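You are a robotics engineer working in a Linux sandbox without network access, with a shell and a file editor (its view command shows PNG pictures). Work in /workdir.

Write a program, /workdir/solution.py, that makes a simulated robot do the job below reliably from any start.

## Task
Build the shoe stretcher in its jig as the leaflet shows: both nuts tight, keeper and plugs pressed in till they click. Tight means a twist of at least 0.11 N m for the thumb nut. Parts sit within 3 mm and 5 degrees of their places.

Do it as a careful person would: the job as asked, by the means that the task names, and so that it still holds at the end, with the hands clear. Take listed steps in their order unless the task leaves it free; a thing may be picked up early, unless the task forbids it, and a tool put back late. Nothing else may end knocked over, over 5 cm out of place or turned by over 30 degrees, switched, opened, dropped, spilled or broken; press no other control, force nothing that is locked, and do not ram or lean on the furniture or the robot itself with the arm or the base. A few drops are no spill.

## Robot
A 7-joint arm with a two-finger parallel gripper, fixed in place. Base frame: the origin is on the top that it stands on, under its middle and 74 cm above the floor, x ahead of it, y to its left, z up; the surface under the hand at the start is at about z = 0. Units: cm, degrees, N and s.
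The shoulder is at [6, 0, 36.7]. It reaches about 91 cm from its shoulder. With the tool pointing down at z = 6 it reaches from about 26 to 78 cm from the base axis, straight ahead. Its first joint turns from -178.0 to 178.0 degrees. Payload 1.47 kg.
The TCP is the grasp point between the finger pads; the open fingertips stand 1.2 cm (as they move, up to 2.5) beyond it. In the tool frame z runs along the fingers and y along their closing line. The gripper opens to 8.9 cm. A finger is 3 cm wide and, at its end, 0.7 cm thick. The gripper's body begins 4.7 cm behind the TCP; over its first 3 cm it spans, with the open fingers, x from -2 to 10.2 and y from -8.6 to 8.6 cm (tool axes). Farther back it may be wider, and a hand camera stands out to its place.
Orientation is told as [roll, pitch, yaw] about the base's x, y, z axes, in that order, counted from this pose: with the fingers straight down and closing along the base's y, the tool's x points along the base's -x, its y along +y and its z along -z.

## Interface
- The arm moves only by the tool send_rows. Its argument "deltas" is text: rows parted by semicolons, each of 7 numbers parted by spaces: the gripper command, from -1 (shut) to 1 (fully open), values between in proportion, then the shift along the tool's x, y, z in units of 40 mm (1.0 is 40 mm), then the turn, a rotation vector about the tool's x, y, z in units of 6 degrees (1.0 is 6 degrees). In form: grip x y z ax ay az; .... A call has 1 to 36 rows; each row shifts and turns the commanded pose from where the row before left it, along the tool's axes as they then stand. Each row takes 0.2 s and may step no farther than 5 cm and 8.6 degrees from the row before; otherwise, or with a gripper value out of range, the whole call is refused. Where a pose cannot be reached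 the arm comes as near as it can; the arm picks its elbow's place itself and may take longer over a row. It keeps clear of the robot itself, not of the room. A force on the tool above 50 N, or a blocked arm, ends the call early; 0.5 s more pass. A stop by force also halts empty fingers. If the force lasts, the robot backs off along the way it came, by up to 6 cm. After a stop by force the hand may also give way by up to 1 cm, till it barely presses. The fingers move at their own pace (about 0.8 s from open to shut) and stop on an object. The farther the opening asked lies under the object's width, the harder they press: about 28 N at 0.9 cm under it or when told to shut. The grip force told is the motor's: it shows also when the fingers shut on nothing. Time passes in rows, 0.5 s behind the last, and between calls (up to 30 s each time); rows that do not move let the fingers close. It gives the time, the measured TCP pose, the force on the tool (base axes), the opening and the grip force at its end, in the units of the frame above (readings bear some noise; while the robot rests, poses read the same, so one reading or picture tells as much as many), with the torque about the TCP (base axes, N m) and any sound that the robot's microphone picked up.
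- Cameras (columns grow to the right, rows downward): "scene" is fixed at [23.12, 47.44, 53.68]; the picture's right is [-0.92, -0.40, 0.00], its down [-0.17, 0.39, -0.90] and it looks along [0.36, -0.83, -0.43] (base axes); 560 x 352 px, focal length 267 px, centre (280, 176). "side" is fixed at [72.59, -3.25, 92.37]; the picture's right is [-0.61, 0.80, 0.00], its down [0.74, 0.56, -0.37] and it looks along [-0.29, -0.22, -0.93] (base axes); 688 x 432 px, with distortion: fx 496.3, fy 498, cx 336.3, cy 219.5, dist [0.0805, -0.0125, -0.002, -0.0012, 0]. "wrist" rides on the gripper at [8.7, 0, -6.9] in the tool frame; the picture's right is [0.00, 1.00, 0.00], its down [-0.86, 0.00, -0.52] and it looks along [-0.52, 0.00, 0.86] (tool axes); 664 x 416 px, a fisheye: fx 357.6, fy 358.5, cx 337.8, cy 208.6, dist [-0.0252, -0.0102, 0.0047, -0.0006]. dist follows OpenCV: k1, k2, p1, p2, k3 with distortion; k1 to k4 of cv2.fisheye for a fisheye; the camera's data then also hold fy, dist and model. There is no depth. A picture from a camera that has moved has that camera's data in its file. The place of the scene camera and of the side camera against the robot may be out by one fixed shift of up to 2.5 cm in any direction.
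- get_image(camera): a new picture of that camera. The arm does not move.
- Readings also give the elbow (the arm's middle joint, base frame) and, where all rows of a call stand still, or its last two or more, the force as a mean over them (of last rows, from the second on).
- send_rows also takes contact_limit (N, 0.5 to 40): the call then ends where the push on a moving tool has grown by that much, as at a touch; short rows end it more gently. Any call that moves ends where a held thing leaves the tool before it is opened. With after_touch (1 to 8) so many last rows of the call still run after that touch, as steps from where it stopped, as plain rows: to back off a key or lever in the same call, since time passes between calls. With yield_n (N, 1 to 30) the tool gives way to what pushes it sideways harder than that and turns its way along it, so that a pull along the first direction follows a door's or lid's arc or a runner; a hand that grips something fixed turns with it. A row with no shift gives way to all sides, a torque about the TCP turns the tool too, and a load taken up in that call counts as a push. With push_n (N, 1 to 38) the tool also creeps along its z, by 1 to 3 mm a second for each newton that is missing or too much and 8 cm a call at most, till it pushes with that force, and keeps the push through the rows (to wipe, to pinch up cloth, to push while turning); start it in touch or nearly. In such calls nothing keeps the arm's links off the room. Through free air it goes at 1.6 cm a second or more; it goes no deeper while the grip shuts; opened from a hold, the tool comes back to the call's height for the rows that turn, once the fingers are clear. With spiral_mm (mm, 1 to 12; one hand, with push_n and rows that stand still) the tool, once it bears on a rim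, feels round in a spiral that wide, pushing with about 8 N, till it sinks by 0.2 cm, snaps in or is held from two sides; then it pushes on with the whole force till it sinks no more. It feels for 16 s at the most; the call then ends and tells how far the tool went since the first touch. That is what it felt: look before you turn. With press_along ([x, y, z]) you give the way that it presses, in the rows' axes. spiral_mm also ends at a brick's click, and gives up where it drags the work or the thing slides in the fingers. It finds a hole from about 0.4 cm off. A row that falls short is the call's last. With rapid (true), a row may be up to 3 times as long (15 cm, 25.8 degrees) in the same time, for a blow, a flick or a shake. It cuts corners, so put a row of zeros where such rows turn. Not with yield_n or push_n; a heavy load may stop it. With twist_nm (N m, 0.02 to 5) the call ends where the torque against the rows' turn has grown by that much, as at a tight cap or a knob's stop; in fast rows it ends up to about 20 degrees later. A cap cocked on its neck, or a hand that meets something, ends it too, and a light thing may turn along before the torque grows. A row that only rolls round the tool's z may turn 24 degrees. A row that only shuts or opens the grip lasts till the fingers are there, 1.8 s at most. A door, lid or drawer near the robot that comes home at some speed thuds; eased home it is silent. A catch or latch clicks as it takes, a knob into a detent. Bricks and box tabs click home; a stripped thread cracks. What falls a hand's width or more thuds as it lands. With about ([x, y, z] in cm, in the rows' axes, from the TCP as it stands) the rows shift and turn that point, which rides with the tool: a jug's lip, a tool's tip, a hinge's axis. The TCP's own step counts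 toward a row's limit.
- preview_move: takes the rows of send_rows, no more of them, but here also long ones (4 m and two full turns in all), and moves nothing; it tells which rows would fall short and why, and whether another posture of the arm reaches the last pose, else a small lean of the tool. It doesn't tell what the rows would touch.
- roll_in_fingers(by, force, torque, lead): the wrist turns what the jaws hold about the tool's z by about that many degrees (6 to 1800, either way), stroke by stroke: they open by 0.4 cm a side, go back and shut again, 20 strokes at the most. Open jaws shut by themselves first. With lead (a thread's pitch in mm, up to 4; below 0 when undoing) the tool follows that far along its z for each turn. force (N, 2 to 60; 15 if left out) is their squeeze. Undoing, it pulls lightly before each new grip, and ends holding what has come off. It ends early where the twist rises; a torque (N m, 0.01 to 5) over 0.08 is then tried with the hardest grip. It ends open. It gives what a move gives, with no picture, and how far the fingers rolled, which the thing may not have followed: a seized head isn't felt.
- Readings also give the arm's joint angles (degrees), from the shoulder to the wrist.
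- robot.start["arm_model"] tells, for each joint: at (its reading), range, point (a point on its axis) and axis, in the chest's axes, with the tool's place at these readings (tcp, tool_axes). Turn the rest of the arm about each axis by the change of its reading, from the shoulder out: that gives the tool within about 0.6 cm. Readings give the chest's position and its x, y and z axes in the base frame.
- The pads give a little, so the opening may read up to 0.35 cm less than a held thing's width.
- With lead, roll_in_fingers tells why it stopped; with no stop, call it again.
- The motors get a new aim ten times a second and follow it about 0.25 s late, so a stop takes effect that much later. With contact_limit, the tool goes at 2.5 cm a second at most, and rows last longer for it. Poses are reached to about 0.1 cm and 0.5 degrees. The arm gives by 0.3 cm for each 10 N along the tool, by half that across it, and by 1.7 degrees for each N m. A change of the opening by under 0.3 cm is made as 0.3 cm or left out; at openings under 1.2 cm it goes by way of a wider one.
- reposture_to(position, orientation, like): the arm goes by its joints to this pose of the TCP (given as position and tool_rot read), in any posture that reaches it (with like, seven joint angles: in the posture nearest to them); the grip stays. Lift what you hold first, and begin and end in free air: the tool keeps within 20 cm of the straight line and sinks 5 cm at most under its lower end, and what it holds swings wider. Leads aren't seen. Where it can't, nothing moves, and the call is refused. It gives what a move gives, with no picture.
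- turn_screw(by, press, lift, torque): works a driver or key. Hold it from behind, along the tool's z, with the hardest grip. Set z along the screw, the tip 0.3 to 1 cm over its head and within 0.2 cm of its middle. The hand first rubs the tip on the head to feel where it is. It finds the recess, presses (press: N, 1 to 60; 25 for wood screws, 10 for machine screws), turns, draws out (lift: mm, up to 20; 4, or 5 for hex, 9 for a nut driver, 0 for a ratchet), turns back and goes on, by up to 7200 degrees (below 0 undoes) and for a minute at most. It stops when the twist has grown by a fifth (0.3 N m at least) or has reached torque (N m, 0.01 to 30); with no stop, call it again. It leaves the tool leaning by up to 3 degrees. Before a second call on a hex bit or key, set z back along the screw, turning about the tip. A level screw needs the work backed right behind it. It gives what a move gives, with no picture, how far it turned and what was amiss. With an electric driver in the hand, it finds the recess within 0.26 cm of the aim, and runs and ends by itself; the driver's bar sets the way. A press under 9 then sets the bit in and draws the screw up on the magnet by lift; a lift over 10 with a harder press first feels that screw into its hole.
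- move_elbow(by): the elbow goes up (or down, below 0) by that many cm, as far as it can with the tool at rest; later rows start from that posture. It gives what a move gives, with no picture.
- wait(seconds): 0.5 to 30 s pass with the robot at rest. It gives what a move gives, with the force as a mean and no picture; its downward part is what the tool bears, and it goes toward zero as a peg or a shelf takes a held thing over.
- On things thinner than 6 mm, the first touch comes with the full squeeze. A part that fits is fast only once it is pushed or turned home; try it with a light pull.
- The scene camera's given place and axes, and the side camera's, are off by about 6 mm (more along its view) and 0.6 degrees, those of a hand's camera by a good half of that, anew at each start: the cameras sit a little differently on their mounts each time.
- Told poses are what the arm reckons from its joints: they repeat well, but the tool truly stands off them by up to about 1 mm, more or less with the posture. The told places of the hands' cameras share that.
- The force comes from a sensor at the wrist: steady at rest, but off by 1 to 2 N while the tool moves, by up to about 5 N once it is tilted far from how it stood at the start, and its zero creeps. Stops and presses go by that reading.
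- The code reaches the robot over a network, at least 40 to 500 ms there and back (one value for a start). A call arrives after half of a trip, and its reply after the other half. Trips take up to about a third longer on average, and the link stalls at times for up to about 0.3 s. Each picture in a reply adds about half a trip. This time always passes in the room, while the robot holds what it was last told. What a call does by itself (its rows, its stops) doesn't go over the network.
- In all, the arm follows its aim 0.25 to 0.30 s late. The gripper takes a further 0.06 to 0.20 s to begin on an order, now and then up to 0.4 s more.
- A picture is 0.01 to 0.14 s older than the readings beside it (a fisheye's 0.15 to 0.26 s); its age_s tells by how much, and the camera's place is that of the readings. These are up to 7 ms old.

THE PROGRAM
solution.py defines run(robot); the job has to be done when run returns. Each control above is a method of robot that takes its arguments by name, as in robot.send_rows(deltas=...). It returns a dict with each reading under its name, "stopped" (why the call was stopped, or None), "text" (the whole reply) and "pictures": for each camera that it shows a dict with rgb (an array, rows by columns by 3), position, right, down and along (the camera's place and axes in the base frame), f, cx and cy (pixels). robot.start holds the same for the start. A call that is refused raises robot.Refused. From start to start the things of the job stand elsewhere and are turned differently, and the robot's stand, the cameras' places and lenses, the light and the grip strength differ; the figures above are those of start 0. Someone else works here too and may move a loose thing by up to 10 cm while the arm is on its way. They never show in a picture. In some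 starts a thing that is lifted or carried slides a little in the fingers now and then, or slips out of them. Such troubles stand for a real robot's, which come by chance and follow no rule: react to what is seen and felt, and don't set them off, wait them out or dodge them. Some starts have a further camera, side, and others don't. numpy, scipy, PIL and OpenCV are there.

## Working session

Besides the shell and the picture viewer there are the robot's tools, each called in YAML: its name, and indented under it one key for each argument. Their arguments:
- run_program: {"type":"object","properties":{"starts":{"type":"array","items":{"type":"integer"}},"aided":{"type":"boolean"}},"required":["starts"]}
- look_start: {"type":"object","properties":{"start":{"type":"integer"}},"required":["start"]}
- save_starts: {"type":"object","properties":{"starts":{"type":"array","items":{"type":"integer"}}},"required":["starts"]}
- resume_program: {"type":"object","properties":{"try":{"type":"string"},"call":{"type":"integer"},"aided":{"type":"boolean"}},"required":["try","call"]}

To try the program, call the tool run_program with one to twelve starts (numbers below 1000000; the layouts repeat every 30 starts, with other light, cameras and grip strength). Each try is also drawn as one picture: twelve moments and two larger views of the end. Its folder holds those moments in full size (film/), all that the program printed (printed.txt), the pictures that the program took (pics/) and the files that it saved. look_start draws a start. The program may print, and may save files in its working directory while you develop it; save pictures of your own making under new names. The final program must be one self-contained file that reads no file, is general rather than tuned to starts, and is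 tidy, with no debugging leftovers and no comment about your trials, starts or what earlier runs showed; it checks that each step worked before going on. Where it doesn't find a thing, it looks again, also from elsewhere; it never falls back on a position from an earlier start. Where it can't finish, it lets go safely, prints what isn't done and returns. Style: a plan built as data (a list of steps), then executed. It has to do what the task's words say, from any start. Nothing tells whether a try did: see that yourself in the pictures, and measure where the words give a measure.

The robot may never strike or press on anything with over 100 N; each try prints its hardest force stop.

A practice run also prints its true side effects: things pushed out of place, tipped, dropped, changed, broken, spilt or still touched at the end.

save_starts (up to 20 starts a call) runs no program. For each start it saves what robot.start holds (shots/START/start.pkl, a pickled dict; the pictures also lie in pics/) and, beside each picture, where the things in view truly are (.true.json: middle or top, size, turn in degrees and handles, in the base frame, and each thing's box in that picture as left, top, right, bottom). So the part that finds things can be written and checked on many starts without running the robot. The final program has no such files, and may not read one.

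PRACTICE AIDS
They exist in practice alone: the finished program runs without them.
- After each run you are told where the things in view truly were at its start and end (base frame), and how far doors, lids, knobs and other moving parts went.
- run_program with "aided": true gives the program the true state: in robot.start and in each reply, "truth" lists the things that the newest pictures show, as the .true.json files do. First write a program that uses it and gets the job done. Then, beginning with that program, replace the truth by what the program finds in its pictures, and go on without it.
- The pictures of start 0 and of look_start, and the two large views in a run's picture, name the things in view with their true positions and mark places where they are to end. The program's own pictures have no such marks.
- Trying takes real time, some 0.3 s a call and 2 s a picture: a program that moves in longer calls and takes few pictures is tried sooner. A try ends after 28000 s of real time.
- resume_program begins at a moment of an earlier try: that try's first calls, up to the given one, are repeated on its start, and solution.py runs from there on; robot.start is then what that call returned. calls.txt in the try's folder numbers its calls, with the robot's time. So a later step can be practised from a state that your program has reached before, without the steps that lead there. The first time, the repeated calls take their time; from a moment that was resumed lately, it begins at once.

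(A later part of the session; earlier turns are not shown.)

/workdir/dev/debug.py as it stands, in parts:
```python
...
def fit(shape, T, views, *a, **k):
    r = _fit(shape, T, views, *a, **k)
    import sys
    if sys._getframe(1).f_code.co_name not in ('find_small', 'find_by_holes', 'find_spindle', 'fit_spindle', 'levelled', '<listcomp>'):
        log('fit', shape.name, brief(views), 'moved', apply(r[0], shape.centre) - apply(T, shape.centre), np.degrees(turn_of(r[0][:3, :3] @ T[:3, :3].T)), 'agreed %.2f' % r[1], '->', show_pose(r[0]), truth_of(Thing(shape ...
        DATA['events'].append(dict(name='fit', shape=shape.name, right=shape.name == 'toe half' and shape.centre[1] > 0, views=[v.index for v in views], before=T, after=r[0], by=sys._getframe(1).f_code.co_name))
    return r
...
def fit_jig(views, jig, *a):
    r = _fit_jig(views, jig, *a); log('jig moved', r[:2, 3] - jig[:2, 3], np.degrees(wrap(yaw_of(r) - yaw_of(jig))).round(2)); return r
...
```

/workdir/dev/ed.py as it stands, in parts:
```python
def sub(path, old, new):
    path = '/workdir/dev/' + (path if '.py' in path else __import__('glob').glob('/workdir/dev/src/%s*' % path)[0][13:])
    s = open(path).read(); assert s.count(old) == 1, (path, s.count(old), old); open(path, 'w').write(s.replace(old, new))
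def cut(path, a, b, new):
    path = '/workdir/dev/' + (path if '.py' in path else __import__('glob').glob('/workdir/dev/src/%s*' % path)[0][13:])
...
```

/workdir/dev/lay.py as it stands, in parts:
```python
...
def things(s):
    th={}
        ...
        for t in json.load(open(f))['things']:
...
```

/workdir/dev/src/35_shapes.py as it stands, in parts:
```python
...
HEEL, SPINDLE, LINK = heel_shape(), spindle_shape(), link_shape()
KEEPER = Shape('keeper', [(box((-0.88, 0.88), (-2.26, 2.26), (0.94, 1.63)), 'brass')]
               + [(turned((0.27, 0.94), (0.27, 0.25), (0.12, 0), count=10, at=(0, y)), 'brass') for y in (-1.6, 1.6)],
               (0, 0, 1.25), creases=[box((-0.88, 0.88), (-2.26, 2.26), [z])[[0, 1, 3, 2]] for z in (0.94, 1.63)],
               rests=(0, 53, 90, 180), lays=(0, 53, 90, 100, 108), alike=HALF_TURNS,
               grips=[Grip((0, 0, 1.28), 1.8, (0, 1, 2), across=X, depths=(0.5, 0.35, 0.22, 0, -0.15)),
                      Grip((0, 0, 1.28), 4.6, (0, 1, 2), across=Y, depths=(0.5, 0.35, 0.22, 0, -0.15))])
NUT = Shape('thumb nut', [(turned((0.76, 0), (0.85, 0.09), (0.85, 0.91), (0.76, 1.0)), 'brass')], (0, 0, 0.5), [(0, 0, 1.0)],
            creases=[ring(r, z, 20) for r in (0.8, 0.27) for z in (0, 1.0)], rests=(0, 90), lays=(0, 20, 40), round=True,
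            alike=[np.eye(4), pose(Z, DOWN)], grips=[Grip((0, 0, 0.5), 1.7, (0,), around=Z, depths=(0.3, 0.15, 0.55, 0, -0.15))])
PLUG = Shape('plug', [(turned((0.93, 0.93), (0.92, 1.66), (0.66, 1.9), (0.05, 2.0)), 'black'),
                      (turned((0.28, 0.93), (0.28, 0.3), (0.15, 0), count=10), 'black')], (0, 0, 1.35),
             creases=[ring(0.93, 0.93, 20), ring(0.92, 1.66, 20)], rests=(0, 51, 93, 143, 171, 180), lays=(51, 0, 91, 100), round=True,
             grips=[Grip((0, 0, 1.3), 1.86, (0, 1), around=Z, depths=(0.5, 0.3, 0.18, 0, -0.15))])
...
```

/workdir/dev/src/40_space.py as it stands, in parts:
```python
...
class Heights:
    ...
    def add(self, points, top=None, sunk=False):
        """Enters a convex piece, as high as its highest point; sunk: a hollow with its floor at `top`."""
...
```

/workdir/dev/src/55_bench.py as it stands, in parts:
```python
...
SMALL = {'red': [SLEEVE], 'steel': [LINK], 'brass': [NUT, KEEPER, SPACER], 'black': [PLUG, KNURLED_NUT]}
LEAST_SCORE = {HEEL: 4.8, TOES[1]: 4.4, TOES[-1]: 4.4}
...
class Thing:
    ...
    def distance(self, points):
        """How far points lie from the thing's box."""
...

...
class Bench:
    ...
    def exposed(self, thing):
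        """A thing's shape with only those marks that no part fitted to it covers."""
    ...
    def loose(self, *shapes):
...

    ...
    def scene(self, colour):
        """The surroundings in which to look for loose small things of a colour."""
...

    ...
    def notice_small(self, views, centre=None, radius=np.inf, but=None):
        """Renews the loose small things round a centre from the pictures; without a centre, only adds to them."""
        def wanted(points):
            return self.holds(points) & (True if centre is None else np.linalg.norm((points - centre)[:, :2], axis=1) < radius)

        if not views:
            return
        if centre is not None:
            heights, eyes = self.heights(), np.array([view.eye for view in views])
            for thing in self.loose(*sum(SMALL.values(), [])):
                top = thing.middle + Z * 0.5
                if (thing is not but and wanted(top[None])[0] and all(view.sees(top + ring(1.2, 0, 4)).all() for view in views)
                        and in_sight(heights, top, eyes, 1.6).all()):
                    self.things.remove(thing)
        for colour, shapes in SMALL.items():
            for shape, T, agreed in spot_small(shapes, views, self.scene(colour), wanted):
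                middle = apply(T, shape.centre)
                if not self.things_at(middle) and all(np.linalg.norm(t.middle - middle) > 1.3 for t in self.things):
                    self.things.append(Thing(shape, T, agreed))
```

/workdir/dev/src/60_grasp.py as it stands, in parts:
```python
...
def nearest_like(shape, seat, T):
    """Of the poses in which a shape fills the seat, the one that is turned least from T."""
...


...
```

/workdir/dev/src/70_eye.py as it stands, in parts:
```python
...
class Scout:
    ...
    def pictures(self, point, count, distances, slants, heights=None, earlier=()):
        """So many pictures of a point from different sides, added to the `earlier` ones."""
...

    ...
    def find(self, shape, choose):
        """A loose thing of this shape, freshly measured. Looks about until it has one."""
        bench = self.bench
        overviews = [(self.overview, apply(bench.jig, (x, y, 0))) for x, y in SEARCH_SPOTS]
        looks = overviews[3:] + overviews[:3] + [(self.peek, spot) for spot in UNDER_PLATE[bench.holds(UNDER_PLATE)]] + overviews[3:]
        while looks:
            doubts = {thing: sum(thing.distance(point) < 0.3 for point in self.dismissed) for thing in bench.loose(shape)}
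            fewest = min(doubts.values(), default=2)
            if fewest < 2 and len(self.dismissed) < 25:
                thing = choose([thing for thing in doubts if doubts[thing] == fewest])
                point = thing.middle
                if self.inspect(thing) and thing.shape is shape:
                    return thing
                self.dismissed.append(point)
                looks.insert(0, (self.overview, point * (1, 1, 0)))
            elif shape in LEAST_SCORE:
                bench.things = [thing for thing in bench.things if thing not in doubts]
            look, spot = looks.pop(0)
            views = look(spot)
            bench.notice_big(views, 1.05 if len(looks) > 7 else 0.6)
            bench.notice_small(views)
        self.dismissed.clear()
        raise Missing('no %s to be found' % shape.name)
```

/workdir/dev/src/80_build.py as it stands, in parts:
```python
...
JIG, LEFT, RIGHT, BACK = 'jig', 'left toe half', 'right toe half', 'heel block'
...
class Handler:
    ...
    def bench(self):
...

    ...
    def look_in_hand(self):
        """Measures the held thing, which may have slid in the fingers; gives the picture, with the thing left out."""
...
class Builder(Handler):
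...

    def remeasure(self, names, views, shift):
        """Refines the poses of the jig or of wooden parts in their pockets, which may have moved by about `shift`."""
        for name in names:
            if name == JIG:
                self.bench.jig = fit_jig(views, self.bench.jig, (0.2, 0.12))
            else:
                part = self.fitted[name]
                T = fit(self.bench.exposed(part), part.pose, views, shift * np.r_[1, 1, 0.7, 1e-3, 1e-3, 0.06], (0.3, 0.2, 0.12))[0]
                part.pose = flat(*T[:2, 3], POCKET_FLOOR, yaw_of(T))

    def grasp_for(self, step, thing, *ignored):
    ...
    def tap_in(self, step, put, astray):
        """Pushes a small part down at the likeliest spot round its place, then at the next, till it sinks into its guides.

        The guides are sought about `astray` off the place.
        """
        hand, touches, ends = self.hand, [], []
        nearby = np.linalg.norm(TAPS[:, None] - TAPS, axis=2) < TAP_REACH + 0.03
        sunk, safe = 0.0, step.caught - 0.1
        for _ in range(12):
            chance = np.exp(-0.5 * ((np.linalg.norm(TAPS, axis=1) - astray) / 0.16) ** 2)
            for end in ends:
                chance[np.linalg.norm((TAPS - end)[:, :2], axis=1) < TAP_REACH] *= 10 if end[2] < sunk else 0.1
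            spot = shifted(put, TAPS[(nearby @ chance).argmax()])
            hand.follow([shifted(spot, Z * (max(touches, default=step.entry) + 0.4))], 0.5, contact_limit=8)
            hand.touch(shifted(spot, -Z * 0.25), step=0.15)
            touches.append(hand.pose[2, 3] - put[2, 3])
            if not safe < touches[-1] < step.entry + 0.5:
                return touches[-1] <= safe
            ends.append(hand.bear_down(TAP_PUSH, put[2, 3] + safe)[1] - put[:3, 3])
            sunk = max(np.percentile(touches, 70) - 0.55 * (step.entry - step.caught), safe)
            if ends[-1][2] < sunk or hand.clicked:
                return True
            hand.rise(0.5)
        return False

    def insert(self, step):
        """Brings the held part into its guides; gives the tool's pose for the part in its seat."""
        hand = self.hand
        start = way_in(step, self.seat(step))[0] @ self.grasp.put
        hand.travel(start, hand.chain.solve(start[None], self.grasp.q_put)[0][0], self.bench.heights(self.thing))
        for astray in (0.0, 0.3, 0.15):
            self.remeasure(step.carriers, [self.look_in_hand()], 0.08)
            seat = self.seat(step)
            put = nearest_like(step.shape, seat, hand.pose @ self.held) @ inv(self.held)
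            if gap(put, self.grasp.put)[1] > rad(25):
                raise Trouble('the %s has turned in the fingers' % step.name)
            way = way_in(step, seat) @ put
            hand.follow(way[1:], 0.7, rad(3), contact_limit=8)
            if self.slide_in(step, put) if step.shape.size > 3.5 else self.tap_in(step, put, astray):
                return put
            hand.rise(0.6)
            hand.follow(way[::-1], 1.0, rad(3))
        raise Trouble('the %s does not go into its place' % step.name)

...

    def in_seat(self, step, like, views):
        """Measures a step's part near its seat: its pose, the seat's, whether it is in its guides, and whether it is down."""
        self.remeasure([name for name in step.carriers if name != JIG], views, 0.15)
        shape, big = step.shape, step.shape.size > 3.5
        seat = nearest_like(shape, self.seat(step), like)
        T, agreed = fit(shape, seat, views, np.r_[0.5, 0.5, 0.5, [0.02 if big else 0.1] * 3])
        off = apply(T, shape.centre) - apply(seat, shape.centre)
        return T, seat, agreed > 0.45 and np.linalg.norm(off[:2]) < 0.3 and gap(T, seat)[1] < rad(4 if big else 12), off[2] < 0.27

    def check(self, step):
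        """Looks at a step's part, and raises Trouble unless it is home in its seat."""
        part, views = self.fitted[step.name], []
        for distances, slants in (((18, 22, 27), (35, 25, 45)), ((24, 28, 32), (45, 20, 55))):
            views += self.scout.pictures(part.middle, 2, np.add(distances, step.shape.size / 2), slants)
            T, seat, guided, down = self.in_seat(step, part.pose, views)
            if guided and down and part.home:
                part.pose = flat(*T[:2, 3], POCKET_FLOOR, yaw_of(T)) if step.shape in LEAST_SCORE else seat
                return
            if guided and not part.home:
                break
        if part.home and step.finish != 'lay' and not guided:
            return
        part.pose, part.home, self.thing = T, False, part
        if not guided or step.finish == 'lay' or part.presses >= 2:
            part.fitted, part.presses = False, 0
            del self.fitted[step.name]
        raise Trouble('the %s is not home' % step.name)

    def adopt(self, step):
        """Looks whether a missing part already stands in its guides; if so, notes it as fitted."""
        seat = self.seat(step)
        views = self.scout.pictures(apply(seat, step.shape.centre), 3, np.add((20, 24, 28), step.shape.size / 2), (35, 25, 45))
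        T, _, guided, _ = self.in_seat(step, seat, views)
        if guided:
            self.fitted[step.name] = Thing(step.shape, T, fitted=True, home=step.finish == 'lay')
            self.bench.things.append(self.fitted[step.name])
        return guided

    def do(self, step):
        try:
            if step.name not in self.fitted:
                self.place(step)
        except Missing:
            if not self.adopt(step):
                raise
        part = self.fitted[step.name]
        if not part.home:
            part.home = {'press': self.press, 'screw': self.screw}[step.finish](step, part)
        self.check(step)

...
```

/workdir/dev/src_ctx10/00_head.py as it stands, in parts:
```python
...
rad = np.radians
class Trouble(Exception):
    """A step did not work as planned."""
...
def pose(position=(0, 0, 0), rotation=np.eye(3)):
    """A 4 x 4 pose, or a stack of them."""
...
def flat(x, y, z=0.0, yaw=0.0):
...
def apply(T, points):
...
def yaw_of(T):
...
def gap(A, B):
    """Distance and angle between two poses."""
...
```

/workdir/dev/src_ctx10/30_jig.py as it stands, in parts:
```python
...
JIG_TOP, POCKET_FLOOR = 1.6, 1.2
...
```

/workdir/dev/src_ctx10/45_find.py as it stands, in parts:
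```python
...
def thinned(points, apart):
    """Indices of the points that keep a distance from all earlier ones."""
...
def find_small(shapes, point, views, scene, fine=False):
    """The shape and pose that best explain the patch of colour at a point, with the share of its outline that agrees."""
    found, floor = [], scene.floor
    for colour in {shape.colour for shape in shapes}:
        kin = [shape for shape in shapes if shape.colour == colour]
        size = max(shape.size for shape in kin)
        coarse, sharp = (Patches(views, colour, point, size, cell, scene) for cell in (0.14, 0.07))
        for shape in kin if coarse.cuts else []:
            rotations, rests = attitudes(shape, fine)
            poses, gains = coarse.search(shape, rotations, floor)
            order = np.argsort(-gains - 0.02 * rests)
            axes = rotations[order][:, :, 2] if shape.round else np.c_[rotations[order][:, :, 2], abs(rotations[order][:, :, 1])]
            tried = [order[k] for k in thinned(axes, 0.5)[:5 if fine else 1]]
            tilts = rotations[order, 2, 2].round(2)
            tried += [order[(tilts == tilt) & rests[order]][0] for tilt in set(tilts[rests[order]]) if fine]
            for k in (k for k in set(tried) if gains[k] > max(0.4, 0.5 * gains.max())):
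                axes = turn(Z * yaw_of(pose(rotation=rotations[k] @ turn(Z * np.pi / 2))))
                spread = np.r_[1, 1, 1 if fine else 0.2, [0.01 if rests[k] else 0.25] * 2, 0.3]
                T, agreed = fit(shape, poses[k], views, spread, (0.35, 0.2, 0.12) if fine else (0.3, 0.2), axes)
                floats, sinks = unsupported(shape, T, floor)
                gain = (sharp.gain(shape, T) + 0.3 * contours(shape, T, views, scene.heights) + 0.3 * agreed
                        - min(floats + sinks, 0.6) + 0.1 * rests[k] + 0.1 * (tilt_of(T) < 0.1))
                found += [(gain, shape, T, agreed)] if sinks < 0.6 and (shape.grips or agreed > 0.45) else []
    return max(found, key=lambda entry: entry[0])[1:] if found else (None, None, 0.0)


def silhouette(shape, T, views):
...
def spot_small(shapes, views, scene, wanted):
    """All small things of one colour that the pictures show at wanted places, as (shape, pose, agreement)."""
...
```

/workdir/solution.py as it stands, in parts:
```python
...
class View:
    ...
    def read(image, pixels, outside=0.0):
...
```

```bash
cd /workdir/dev; grep -n -B8 -A6 "#424 " ../runs/033_start86/log.txt | cut -c1-250; cat src/50_hand.py
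```

```text
412-    #398 send_rows {'contact_limit': 8} p[37.34, -0.77, 7.81] q[ 23  11 -18 157  87  12  55] F[-0.3, -0.9, 0.2] M[0.12, -0.05, 0.01] w1.85  
413-    #399 send_rows {'contact_limit': 3.0} p[37.31, -0.84, 7.29] q[ 23  12 -18 156  90  13  52] F[-0.3, -1.1, 1.1] M[0.15, -0.06, 0.03] w1.85 stopped in row 5: TOUCH 
414-    touch True [-0.1  -0.02  1.03]
415-    leaned 8 N [-0.08 -0.03  0.54]
416-  pushed 30 N clicked False over floor -0.01
417-  > press  left front plug <plug [8.96 2.43 3.54] y178.9 t0.2 s0.89> [call 413, t 1199]
418-    #416 send_rows {'contact_limit': 3.0} p[38.14, -0.13, 8.12] q[ 17  12 -13 151 -10  26  58] F[-0.2, 0.5, 1.3] M[-0.09, -0.06, 0.01] w0.00 stopped in row 10: TOUCH 
419-    touch True [ 0.05 -0.02  0.85]
420:    #424 send_rows {} p[37.98, -0.18, 7.61] q[ 17  13 -13 151 -11  24  59] F[-0.4, 0.7, 0.8] M[-0.09, -0.1, 0.02] w0.85 stopped in row 4: the force on the tool passed its limit at 58 N (the readings are from after the stop) {'heard': 'snap'}
421-    pushed 0 N clicked True over floor 0.39
422-  < press True
423-  > check  left front plug [call 426, t 1224]
424-    view 81 q [ 12.  -0. -14. 153.   4.  30.  25.]
425-    view 82 q [ 15.  -3. -11. 157. -10.  28. -63.]
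426-    fit toe half (v81, v82) moved [0. 0. 0.] [0. 0. 0.] agreed 0.00 -> [6.73 2.57 1.2 ] y-0.5 t0.0 T toe half d[-0.01  0.   -0.05] dyaw -0.5 tilt 0
# ---------------------------------------------------------------- moving the hand

GIVE = 0.03  # cm for each N along the tool


class Hand:
    """Moves the hand by rows and keeps track of where it is."""

    def __init__(self, robot):
        self.robot, self.chain = robot, Chain(robot.start)
        self.lens = Lens()
        self.asked, self.load, self.gripped, self.clicked = FULL_OPENING, np.zeros((0, 3)), 0.0, False
        self.bumps = []
        self.note(robot.start)
        self.aim, self.unloaded = self.pose, self.force

    def note(self, reply):
        self.reply = reply
        self.pose = pose(reply['position'], Rotation.from_euler('xyz', reply['tool_rot'], degrees=True).as_matrix() @ DOWN)
        self.joints, self.opening = rad(reply['joint angles']), reply['width']
        self.force = np.array(reply['ft_force'], float)
        self.clicked |= any(sound in str(reply.get('heard')) for sound in ('snap', 'click'))
        if self.gripped and (self.opening < 0.4 * self.gripped or 'left the tool' in (reply['stopped'] or '')):
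            self.load, self.gripped, self.aim = np.zeros((0, 3)), 0.0, self.pose
            raise Trouble('a part slipped out of the fingers')
        return reply

    def still(self):
        return [2 * self.asked / FULL_OPENING - 1, 0, 0, 0, 0, 0, 0]

    def rows(self, poses, step=4.0, swing=rad(8)):
        rows, last = [], self.aim
        for goal in poses:
            far, angle = gap(last, goal)
            count = max(1, math.ceil(far / step), math.ceil(angle / swing))
            for T in between(last, goal, np.arange(1, count + 1) / count):
                move = inv(last) @ T
                rows.append([self.still()[0], *move[:3, 3] / 4, *turn_of(move[:3, :3]) / rad(6)])
                last = T
        return rows

    def send(self, rows, **options):
        text = '; '.join(' '.join('%.5f' % v for v in row) for row in rows)
        return self.note(self.robot.send_rows(deltas=text, **options))

    def follow(self, poses, step=4.0, swing=rad(8), **options):
        """Goes through the poses in straight lines; tells whether it came to the last one unhindered."""
        rows = self.rows(poses, step, swing)
        for first in range(0, len(rows), 36):
            if self.send(rows[first:first + 36], **options)['stopped']:
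                self.aim = self.pose
                return False
        far, angle = gap(self.pose, poses[-1])
        arrived = far < 0.3 and angle < rad(1.5)
        self.aim = between(poses[-1], self.pose, [0.3])[0] if arrived else self.pose
        return arrived

    def rise(self, height, step=2.0):
        return self.follow([shifted(self.aim, Z * height)], step)

    def touch(self, goal, force=3.0, step=0.25):
        """Creeps toward a pose till it meets something; tells whether it did."""
        self.unloaded, self.clicked = self.force, False
        self.follow([goal], step, contact_limit=force)
        return bool(self.reply['stopped'])

    def feel_round(self):
        """From a touch on a rim, feels for the hole."""
        self.send([self.still()] * 15, push_n=8, spiral_mm=3.5, press_along=[float(v) for v in -self.pose[2, :3]])
        self.aim = self.pose

    def bear_down(self, most, floor):
        """From a touch, pushes straight down in stages till a click, a force or a height; then eases off.

        Gives the force and the position that it came to.
        The arm gives sideways under load, so each stage also takes back the drift and the side force of the last.
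        """
        start, back, load = self.pose, np.zeros(2), self.force - self.unloaded
        self.aim = aim = shifted(self.aim, -Z * GIVE * max(load[2], 0))
        for stage in range(14):
            if self.clicked or load[2] > most - 2 or self.pose[2, 3] < floor or stage and self.reply['stopped']:
                break
            more = min(most - load[2], 5.0 if stage < 2 else 8.0)
            back = back - 0.8 * ((self.pose - start)[:2, 3] - 0.6 * GIVE * load[:2])
            back, aim = back * (1 + more / max(load[2], 8.0)), shifted(aim, -Z * GIVE * more)
            rows, self.aim = self.rows([shifted(aim, np.r_[back, 0])], 0.1), shifted(aim, np.r_[back, 0])
            self.send(rows + [self.still()] * 2)
            load = self.force - self.unloaded
        if self.reply['stopped']:
            self.aim = self.pose
        reached = self.pose[:3, 3]
        self.follow([pose(reached - np.r_[0.3 * (reached[:2] - start[:2, 3]), -0.03], start[:3, :3])], 0.4)
        return load[2], reached

    def roll(self, degrees, torque, lead):
        """Turns what stands between the open jaws; gives how far the fingers rolled and whether the torque was reached."""
        reply = self.note(self.robot.roll_in_fingers(by=degrees, torque=torque, lead=lead))
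        self.aim, self.asked = self.pose, self.opening
        return abs(reply.get('fingers rolled', 0)), 'torque' in (reply['stopped'] or '')

    def unwind(self):
        """Rolls the wrist well back into its range."""
        self.follow([self.aim @ flat(0, 0, 0, np.clip(self.joints[6], -1.5, 1.5) - self.joints[6])], swing=rad(20))

    def set_opening(self, opening):
        self.asked = float(np.clip(opening, 0, FULL_OPENING))
        self.load, self.gripped = np.zeros((0, 3)), 0.0
        self.send([self.still()])

    def look(self):
        picture = self.robot.get_image(camera='wrist')['pictures']['wrist']
        return View(picture, self.pose, self.opening, self.lens)

    def hull(self, poses, q, opening):
        """For each pose and posture: points on the fingers, the load, the hand's body and the arm."""
        return np.concatenate([apply(poses, np.r_[finger_points(opening)[::3], self.load, body_points(opening)]),
                               link_points(self.chain.forward(q)[1]) - Z], 1)

    def rooms(self, poses, q, heights, opening):
        points = self.hull(poses, q, opening)
        return points[..., 2] - heights.at(points, True)

    def clearance(self, poses, q, heights, opening):
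        return self.rooms(poses, q, heights, opening).min(1)

    def exits(self, T, q, heights):
        """Free ways up from a pose, straight or toward the middle of the arm's range, each as (poses, last posture)."""
        out = T[:2, 3] - self.chain.shoulder[:2]
        radius = np.linalg.norm(out)
        slide = np.r_[unit(out) * (max(38 - radius, 8) if radius < 52 else min(66 - radius, -8)), 0]
        shifts = [(slide, slide + Z * lift) for lift in (4, 13, 28)]
        if not under_plate(apply(T, self.load)):
            shifts += [(0 * Z, Z * lift) for lift in (0, 4, 8, 13, 20, 28, 36)]
            shifts += [(Z * first, Z * lift + slide) for first, lift in ((0, 4), (2, 6), (4, 8), (8, 13), (4, 20), (8, 30))]
        ways = [[T, shifted(T, first), shifted(T, last)] for first, last in shifts]
        fine = np.concatenate([between(a, b, np.linspace(0.2, 1, 5)) for way in ways for a, b in zip(way, way[1:])])
        postures, free = self.chain.solve(fine, q, 16)
        at_first = self.rooms(T[None], q[None], heights, self.opening)
        rooms = self.rooms(fine, postures, heights, self.opening)
        free &= (rooms > np.minimum(at_first - 0.01, 0.8)).all(1) | (np.linalg.norm((fine - T)[:, :2, 3], axis=1) < 0.01)
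        return [(way[1:], last) for way, last, ok in zip(ways, postures[9::10], free.reshape(-1, 10).all(1)) if ok]

    def route(self, goal, q_goal, heights):
        """Poses that lead up, over whatever is in the way, and down to the goal; None if there are none."""
        q_now = self.chain.solve(self.aim[None], self.joints * (1, 1, 0, 1, 1, 1, 1))[0][0]
        starts = self.exits(self.aim, q_now, heights) or [([self.aim], q_now)]
        ends = self.exits(goal, q_goal, heights)
        pairs = sorted(((a, b) for a in starts for b in ends),
                       key=lambda p: gap(self.aim, p[0][0][-1])[0] + gap(goal, p[1][0][-1])[0] + max(p[0][0][-1][2, 3], p[1][0][-1][2, 3]))
        for (up, qa), (down, qb) in pairs:
            q = np.r_[[qa], joint_line(qa, qb, rad(7))]
            over = self.chain.forward(q)[0]
            if (self.clearance(over, q, heights, self.opening).min() > 2.0
                    and all(np.linalg.norm(over[:, :3, 3] - bump, axis=1).min() > 6 for bump in self.bumps)):
                way = [self.aim] + up + list(over[1:-1]) + down[::-1] + [goal]
                return [b for a, b in zip(way, way[1:]) if max(gap(a, b)) > 1e-3]
        return None

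    def detour(self, goal, q_goal, heights):
        """Poses of a way to the goal that is found by trying postures at random; None if none is found.

        A point of the robot that is close to something at either end may stay as close while it is near that end.
        """
        chain = self.chain
        poses = np.array([self.aim, goal])
        ends = chain.solve(poses, np.array([self.joints, q_goal]))[0]
        at_ends = self.hull(poses, ends, self.opening)

        def free(q):
            poses = chain.forward(q)[0]
            points, ok = self.hull(poses, q, self.opening), poses[:, 2, 2] < 0
            for wide, need in ((True, 2.0), (False, 0.5)):
                for end in at_ends:
                    need = np.where(np.linalg.norm(points - end, axis=2) < 6, np.minimum(need, end[:, 2] - heights.at(end, wide) - 0.1), need)
                ok &= (points[..., 2] - heights.at(points, wide) > need).all(1)
            return ok & [all(np.linalg.norm(T[:3, 3] - bump) > 6 for bump in self.bumps) for T in poses]

        way = joint_way(ends, free)
        return way if way is None else list(chain.forward(way)[0]) + [goal]

    def travel(self, goal, q_goal, heights, opening=None):
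        """Goes to a pose through free air; an empty hand may be given an opening on the way."""
        self.straighten(heights, rad(45 if self.gripped else 28))
        if opening is not None and abs(opening - self.asked) > 0.05:
            self.set_opening(opening)
        for _ in range(3):
            way = self.route(goal, q_goal, heights)
            if way is None:
                way = self.detour(goal, q_goal, heights)
            if way is None:
                raise Trouble('no free way for the hand')
            way = [self.aim] + way
            wary = any(np.linalg.norm(T[:3, 3] - bump) < 25 for T in way for bump in self.bumps)
            if len(way) == 1 or self.follow(way[1:], 3.0, rad(6), **{'contact_limit': 12} if wary else {}):
                return
            if self.reply['stopped']:
                self.bumps.append(self.pose[:3, 3])
                passed = np.argmin([sum(gap(self.pose, a)) + sum(gap(self.pose, b)) - sum(gap(a, b)) for a, b in zip(way, way[1:])])
                self.follow(way[passed::-1], 2.0, rad(6))
                raise Trouble('the hand has met something on its way')
            self.rise(5.0)
            self.unwind()
            self.straighten(heights, 0.0)
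        raise Trouble('the hand does not come to its place')

    def straighten(self, heights, astray):
        """Takes an arm that has gone astray by this angle out into free air, and there back to the elbow-up posture."""
        q, reached = (answer[0] for answer in self.chain.solve(self.aim[None]))
        if not reached:
            q = self.chain.solve(self.aim[None], self.joints * (1, 1, 0, 1, 1, 1, 1))[0][0]
        if abs(q - self.joints).max() < astray:
            return
        for way, last in sorted(self.exits(self.aim, q, heights), key=lambda out: gap(self.aim, out[0][-1])[0]):
            if last[1] > rad(-8) and self.clearance(way[-1][None], last[None], heights, self.opening)[0] > 7 and self.follow(way):
                with suppress(self.robot.Refused):
                    self.note(self.robot.reposture_to(position=self.reply['position'], orientation=self.reply['tool_rot'],
                                                      like=[float(a) for a in np.degrees(last)]))
                    self.aim = self.pose
                return

    def camera_poses(self, target, distance, slants, headings):
        """Tool poses from which the camera looks at the target, for each slant from the vertical and each heading."""
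        slant, heading = (v.ravel() for v in np.meshgrid(slants, headings))
        axes = hand_axes(heading, rad(31.1) - slant)
        eye = target - distance * axes @ CAMERA_MOUNT[:3, 2]
        return pose(eye - axes @ CAMERA_MOUNT[:3, 3], axes)
```

```bash
cd /workdir/dev; cp -r src src_ctx12; grep -n "colour" src/35_shapes.py | head -20; python - <<'E'
from ed import *
sub('45', """            tried = [order[k] for k in thinned(axes, 0.5)[:5 if fine else 1]]
""", """            tried = [order[k] for k in thinned(axes, 0.5)[:5 if fine else 3]]
""")
sub('45', """            for k in (k for k in set(tried) if gains[k] > max(0.4, 0.5 * gains.max())):
""", """            for k in (k for k in dict.fromkeys(tried) if gains[k] > max(0.4, 0.5 * gains.max())):
""")
sub('45', """                found += [(gain, shape, T, agreed)] if sinks < 0.6 and (shape.grips or agreed > 0.45) else []
""", """                found += [(gain, shape, T, agreed)] if sinks < 0.6 and (shape.grips or agreed > 0.45) else []
                if sinks < 0.6 and not fine:
                    break
""")
sub('55', """        for colour, shapes in SMALL.items():
            for shape, T, agreed in spot_small(shapes, views, self.scene(colour), wanted):
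""", """        linked = any(thing.fitted and thing.shape is LINK for thing in self.things)
        self.things = [thing for thing in self.things if not (linked and thing in self.loose(LINK))]  # there is only one link
        for colour, shapes in SMALL.items():
            for shape, T, agreed in [] if linked and LINK in shapes else spot_small(shapes, views, self.scene(colour), wanted):
""")
sub('70', """        \"\"\"A loose thing of this shape, freshly measured. Looks about until it has one.\"\"\"
""", """        \"\"\"A loose thing of this shape, freshly measured. Looks about until it has one, at last also at things of its colour.\"\"\"
""")
sub('70', """            doubts = {thing: sum(thing.distance(point) < 0.3 for point in self.dismissed) for thing in bench.loose(shape)}
""", """            kin = SMALL[shape.colour] if shape in (PLUG, NUT, KEEPER) and len(looks) <= 7 else [shape]
            doubts = {thing: sum(thing.distance(point) < 0.3 for point in self.dismissed) + (thing.shape is not shape)
                      for thing in bench.loose(*kin)}
""")
sub('80', """    def remeasure(self, names, views, shift):
        \"\"\"Refines the poses of the jig or of wooden parts in their pockets, which may have moved by about `shift`.\"\"\"
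        for name in names:
            if name == JIG:
                self.bench.jig = fit_jig(views, self.bench.jig, (0.2, 0.12))
            else:
                part = self.fitted[name]
                T = fit(self.bench.exposed(part), part.pose, views, shift * np.r_[1, 1, 0.7, 1e-3, 1e-3, 0.06], (0.3, 0.2, 0.12))[0]
                part.pose = flat(*T[:2, 3], POCKET_FLOOR, yaw_of(T))
""", """    def remeasure(self, step, views, shift):
        \"\"\"Refines the poses of the wooden parts that carry a step's seat, which may have moved by about `shift` in their pockets.\"\"\"
        for part in (self.fitted[name] for name in step.carriers if name != JIG):
            T = fit(self.bench.exposed(part), part.pose, views, shift * np.r_[1, 1, 0.7, 1e-3, 1e-3, 0.06], (0.3, 0.2, 0.12))[0]
            part.pose = flat(*T[:2, 3], POCKET_FLOOR, yaw_of(T))

    def seat_seen(self, step, view):
        \"\"\"A step's seat as one picture shows it, unless that is too far from what is known of the jig.\"\"\"
        self.remeasure(step, [view], 0.08)
        seat = self.seat(step)
        seen = step.seat(fit_jig([view], self.bench.jig, (0.2, 0.12))) if JIG in step.carriers else seat
        return seen if gap(seen, seat)[0] < 0.2 else seat
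""")
sub('80', """            self.remeasure(step.carriers, [self.look_in_hand()], 0.08)
            seat = self.seat(step)
""", """            seat = self.seat_seen(step, self.look_in_hand())
""")
sub('80', """            sunk = max(np.percentile(touches, 70) - 0.55 * (step.entry - step.caught), safe)
""", """            sunk = np.clip(np.percentile(touches, 70) - 0.55 * (step.entry - step.caught), safe, step.caught + 0.2)
""")
cut('80', "    def in_seat(self, step, like, views):", "    def do(self, step):", '''    def in_seat(self, step, like, views):
        """Measures a step's part near its seat: the part as seen, the seat, whether it is in its guides, and whether it is down."""
        self.remeasure(step, views, 0.15)
        shape, big = step.shape, step.shape.size > 3.5
        seat = nearest_like(shape, self.seat(step), like)
        seen = Thing(shape, *fit(shape, seat, views, np.r_[0.5, 0.5, 0.5, [0.02 if big else 0.1] * 3]))
        off = seen.middle - apply(seat, shape.centre)
        near = np.linalg.norm(off[:2]) < (0.4 if JIG in step.carriers else 0.3) and gap(seen.pose, seat)[1] < rad(4 if big else 12)
        return seen, seat, near and seen.score > 0.45, off[2] < 0.27

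    def check(self, step):
        """Looks at a step's part, and raises Trouble unless it is home in its seat."""
        part, views = self.fitted[step.name], []
        for distances, slants in (((18, 22, 27), (35, 25, 45)), ((24, 28, 32), (45, 20, 55))):
            views += self.scout.pictures(part.middle, 2, np.add(distances, step.shape.size / 2), slants)
            seen, seat, guided, down = self.in_seat(step, part.pose, views)
            if guided and down and part.home:
                part.pose = flat(*seen.pose[:2, 3], POCKET_FLOOR, yaw_of(seen.pose)) if step.shape in LEAST_SCORE else seat
                return
            if guided and not part.home:
                break
        if part.home and step.finish != 'lay' and not guided:
            return
        part.pose, part.home, self.thing = seen.pose, False, None if seen.score > 0.55 else part
        if not guided or step.finish == 'lay' or part.presses >= 2:
            part.fitted, part.presses = False, 0
            self.troubled += [] if self.thing else [part.middle]
            del self.fitted[step.name]
        raise Trouble('the %s is not home' % step.name)

    def adopt(self, step):
        """Looks whether a missing part lies at its seat and notes it, as fitted if it stands in its guides; tells whether it does."""
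        seat = self.seat(step)
        views = self.scout.pictures(apply(seat, step.shape.centre), 3, np.add((20, 24, 28), step.shape.size / 2), (35, 25, 45))
        seen, _, guided, _ = self.in_seat(step, seat, views)
        if guided:
            seen.fitted, seen.home, self.fitted[step.name] = True, step.finish == 'lay', seen
        if guided or seen.score > 0.55:
            self.bench.things.append(seen)
        return guided

''')
E
cat ed.py; grep -n "def do" -B3 -A3 src/80_build.py; cat sm
```

```text
20:    """Convex pieces with the colour that outlines them, dark holes that face up, and points of known colour.
23:    degrees about its y, or else rotation vectors. Wooden pieces have no colour.
41:        self.colour = self.pieces[0][1]
45:        """The same shape, with its wood as a colour."""
46:        return self if self.colour else replace(self, pieces=[(piece, colour or 'timber') for piece, colour in self.pieces])
153:SPACER, KNURLED_NUT, SLEEVE = (Shape(name, [(turned((radius, 0), (radius, top)), colour)], (0, 0, top / 2), round=True)
154:                               for name, radius, top, colour in [('spacer', 1.35, 1.35, 'brass'), ('knurled nut', 1.7, 1.4, 'black'),
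def sub(path, old, new):
    path = '/workdir/dev/' + (path if '.py' in path else __import__('glob').glob('/workdir/dev/src/%s*' % path)[0][13:])
    s = open(path).read(); assert s.count(old) == 1, (path, s.count(old), old); open(path, 'w').write(s.replace(old, new))
def cut(path, a, b, new):
    path = '/workdir/dev/' + (path if '.py' in path else __import__('glob').glob('/workdir/dev/src/%s*' % path)[0][13:])
    s = open(path).read(); i = s.index(a); j = s.index(b, i) if b else len(s); open(path, 'w').write(s[:i] + new + s[j:])
462-            self.bench.things.append(seen)
463-        return guided
464-
465:    def do(self, step):
466-        try:
467-            if step.name not in self.fitted:
468-                self.place(step)
#!/usr/bin/env python
# sm RUN... : one line per attempt at a step
import sys, glob, re
for run in sys.argv[1:]:
    for d in sorted(glob.glob('/workdir/runs/*%s' % run) or glob.glob('/workdir/runs/%s*' % run)):
        print('==', d.split('/')[-1]); out = []; last = ''; g = ''; seen = set(); chk = ''; tap = None
        def flush():
            global chk
            if out: print(' '.join(out + [chk])[:420])
            out.clear(); seen.clear(); chk = ''
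        for l in open(d + '/log.txt'):
            s = l.strip(); nums = lambda t: [float(x) for x in re.findall(r'-?\d+\.?\d*(?:e-?\d+)?', t)]
            if s.startswith('> do'): flush(); out.append(re.sub(r'> do +(.*) \[call (\d+).*', r'\1#\2:', s).replace(' half', '').replace(' plug', 'P').replace('left ', 'L').replace('right ', 'R'))
            elif s.startswith('< inspect False'): out.append('gone(%s)' % re.search(r'<([a-z ]+) \[', s).group(1).split()[-1])
            elif s.startswith('< choose_grasp <'): g = re.sub(r'.*c([\d.]+) .*lean (\S+) .*', r'c\1 l\2', s)
            elif s.startswith('> put_aside'): out.append('ASIDE(%s t%.0f)' % (re.search(r'<([a-z ]+) \[', s).group(1).split()[-1], float(re.search(r' t([\d.]+) s', s).group(1))))
            elif s.startswith('> nudge'): out.append('NUDGE')
            elif s.startswith('> insert'): out.append(g.split()[-1])
            elif s.startswith('in hand') and 'TRUE' in s:
                v = nums(s[s.index('d['):])
                if max(map(abs, v[:3])) > 0.17 or 2 < v[4] < 178: out.append('HAND%s t%d' % (v[:3], v[4]))
            elif s.startswith('touch'): out.append('T%.2f' % (nums(s)[-1] - 0.25) if 'True' in s else 'T-')
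            elif s.startswith('leaned'): out[-1] += '>%.2f' % nums(s)[-1]; tap = nums(s)[1:3]
            elif s.startswith('spiral'): out.append('SP%s' % nums(s))
            elif s.startswith('pushed'): out.append(('@%s ' % tap if tap else '') + '%dN%s' % (nums(s)[0], '*' if 'True' in s else ' noclick %.2f' % nums(s)[-1]))
            elif s.startswith('> press'): out.append('PRESS')
            elif 'roll_in_fingers' in s: out.append('r%d%s' % (float((re.search(r"rolled': (-?[\d.]+)", s) or [0, 0])[1]), '!' if 'twist' in s else ''))
            elif s.startswith('> check'): last = 'check'
            elif s.startswith('fit') and last == 'check': v = nums(s[s.index('moved'):]); chk = '| chk %s a%.2f' % (v[:3], v[6])
            elif s.startswith('TROUBLE') and s not in seen: seen.add(s); out.append('!!' + s[8:70])
            elif 'passed its limit' in s: out.append('FORCE' + re.search(r'at (\d+) N', s).group(1) + s.split()[0])
            elif 'SHORT' in s: out.append('short' + s.split()[0])
            elif s.startswith(('end calls', 'Traceback')) or 'Error' in s: flush(); print(s[:200])
            if s.startswith(('> do', '> recover')): last = ''
            if s.startswith(('> do', 'pushed')): tap = None
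        flush()
```

```bash
cd /workdir/dev; export OMP_NUM_THREADS=1; timeout 300 python t_x.py | head -24; cat t_spot.py
```

```text
[0, 1, 2, 3, 4, 5]
   cand plug [21.841 44.38   2.227] 93.0 [0.    0.623]
   cand plug [21.877 44.406  2.194] 93.0 [0.    0.553]
find_small [21.727 44.563  2.1  ] [array([29., 33., 43.]), array([ 4., 33., 43.]), array([54., 33., 43.])] ('plug', array([21.877, 44.406,  2.194]), np.float64(92.95264172492737), np.float64(0.7218497727456155))
[91]
   cand plug [21.252 44.691  3.144] 93.0 [0.021 0.   ]
find_small [21.195 44.779  3.15 ] [array([-3., 53., 43.])] ('plug', array([21.252, 44.691,  3.144]), np.float64(92.93626304790357), np.float64(0.8838805878761105))
[92]
find_small [22.86  44.671  3.15 ] [array([61., 52., 43.])] None
find_small [21.854 44.47   2.1  ] [array([61., 52., 43.])] None
[93]
   cand plug [21.68  45.566  1.619] 51.0 [0.    1.244]
   cand plug [21.509 45.186  1.627] 93.0 [0.    1.251]
find_small [21.867 44.826  2.25 ] [array([29.,  5., 43.])] None
[96]
   cand plug [21.792 44.182  2.896] 93.0 [0. 0.]
find_small [21.931 44.521  2.1  ] [array([14., 29., 43.])] ('plug', array([21.792, 44.182,  2.896]), np.float64(92.96491553199655), np.float64(0.5382579068548725))
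[98]
   cand plug [21.891 44.518  1.878] 93.0 [0.    0.764]
   cand plug [21.753 44.507  1.893] 93.0 [0.    0.956]
   cand plug [22.081 44.509  2.883] 93.0 [0. 0.]
find_small [21.864 44.526  2.1  ] [array([29., 42., 43.])] ('plug', array([22.081, 44.509,  2.883]), np.float64(92.95664790155641), np.float64(0.604825300764111))
[59, 60]
   cand plug [21.871 44.439  2.431] 0.0 [0. 0.]
# t_spot.py SRC RUNGLOB...: replays recover looks and the survey for small things
import sys
exec(open('/workdir/dev/ld.py').read().replace('/dev/src/','/dev/%s/'%sys.argv[1]))
from multiprocessing import Pool
from collections import Counter
NAMES=('bunion plug','thumb nut','brass keeper','toe link')
def one(run):
    vs,d=reload(run); L=[l.strip() for l in open(f'/workdir/runs/{run}/log.txt')]; ev=[e for e in d['events'] if e['name']=='inspect']; C=Counter(); notes=[]
    sets=[(list(range(ev[0]['view'])),ev[0])]
    for i,l in enumerate(L):
        if l.startswith(('> recover','> check')) and len(sets)<7 and (l.startswith('> rec') or 'right front' in l):
            ks=[int(m.split()[1]) for m in L[i:i+40] if m.startswith('view')][:2]; e=[e for e in ev if ks and e['view']>ks[-1]][:1] or ev[-1:]
            if len(ks)==2 and l.startswith('> rec'): sets.append((ks,e[0]))
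    for ks,e in sets:
        b,_=rebench(d,e); b.things=[t for t in b.things if t.fitted or t.shape.size>3.5]; old=list(b.things); views=[vs[k] for k in ks]
        t0=time.process_time(); b.notice_small(views); C['cpu']+=time.process_time()-t0
        new=[t for t in b.things if t not in old and t.shape.grips]
        T={tuple(t['centre']) for v in views for t in v.raw['truth'] if t['name'] in NAMES and v.sees(np.array(t['centre'])) and np.linalg.norm(v.eye-t['centre'])<55}
        T=[c for c in T if all(np.linalg.norm(o.middle-c)>1 for o in old if o.shape.size<3.5)]
        for c in T:
            ok=any(np.linalg.norm(t.middle-c)<1.8 for t in new); C['found' if ok else 'missed']+=1
            if not ok and c[2]>3: notes.append((run,ks,c))
        for t in new:
            if all(np.linalg.norm(t.middle-c)>1.8 for c in T): C['ghost on jig' if t in b.on_jig() else 'ghost']+=1
    return C,notes
runs=sorted(os.path.basename(os.path.dirname(p)) for g in sys.argv[2:] for p in glob.glob(f'/workdir/runs/{g}*/data.pkl'))
R=Pool(2).map(one,runs,1); print(sum((c for c,_ in R),Counter()),[n for _,ns in R for n in ns])
```

```bash
cd /workdir/dev; export OMP_NUM_THREADS=1; timeout 280 python t_spot.py src_ctx12 033 2>&1 | tail -3 | cut -c1-600; timeout 280 python t_spot.py src 033 2>&1 | tail -3 | cut -c1-600
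```

```text
Counter({'found': 112, 'cpu': 49.10155458300001, 'missed': 7, 'ghost': 2}) []
Counter({'found': 113, 'cpu': 46.034096025, 'missed': 6, 'ghost': 2}) []
```

```bash
cd /workdir/dev; ./mk; cd ..; python -c "import ast;ast.parse(open('solution.py').read())"
```

```text
(no output)
```

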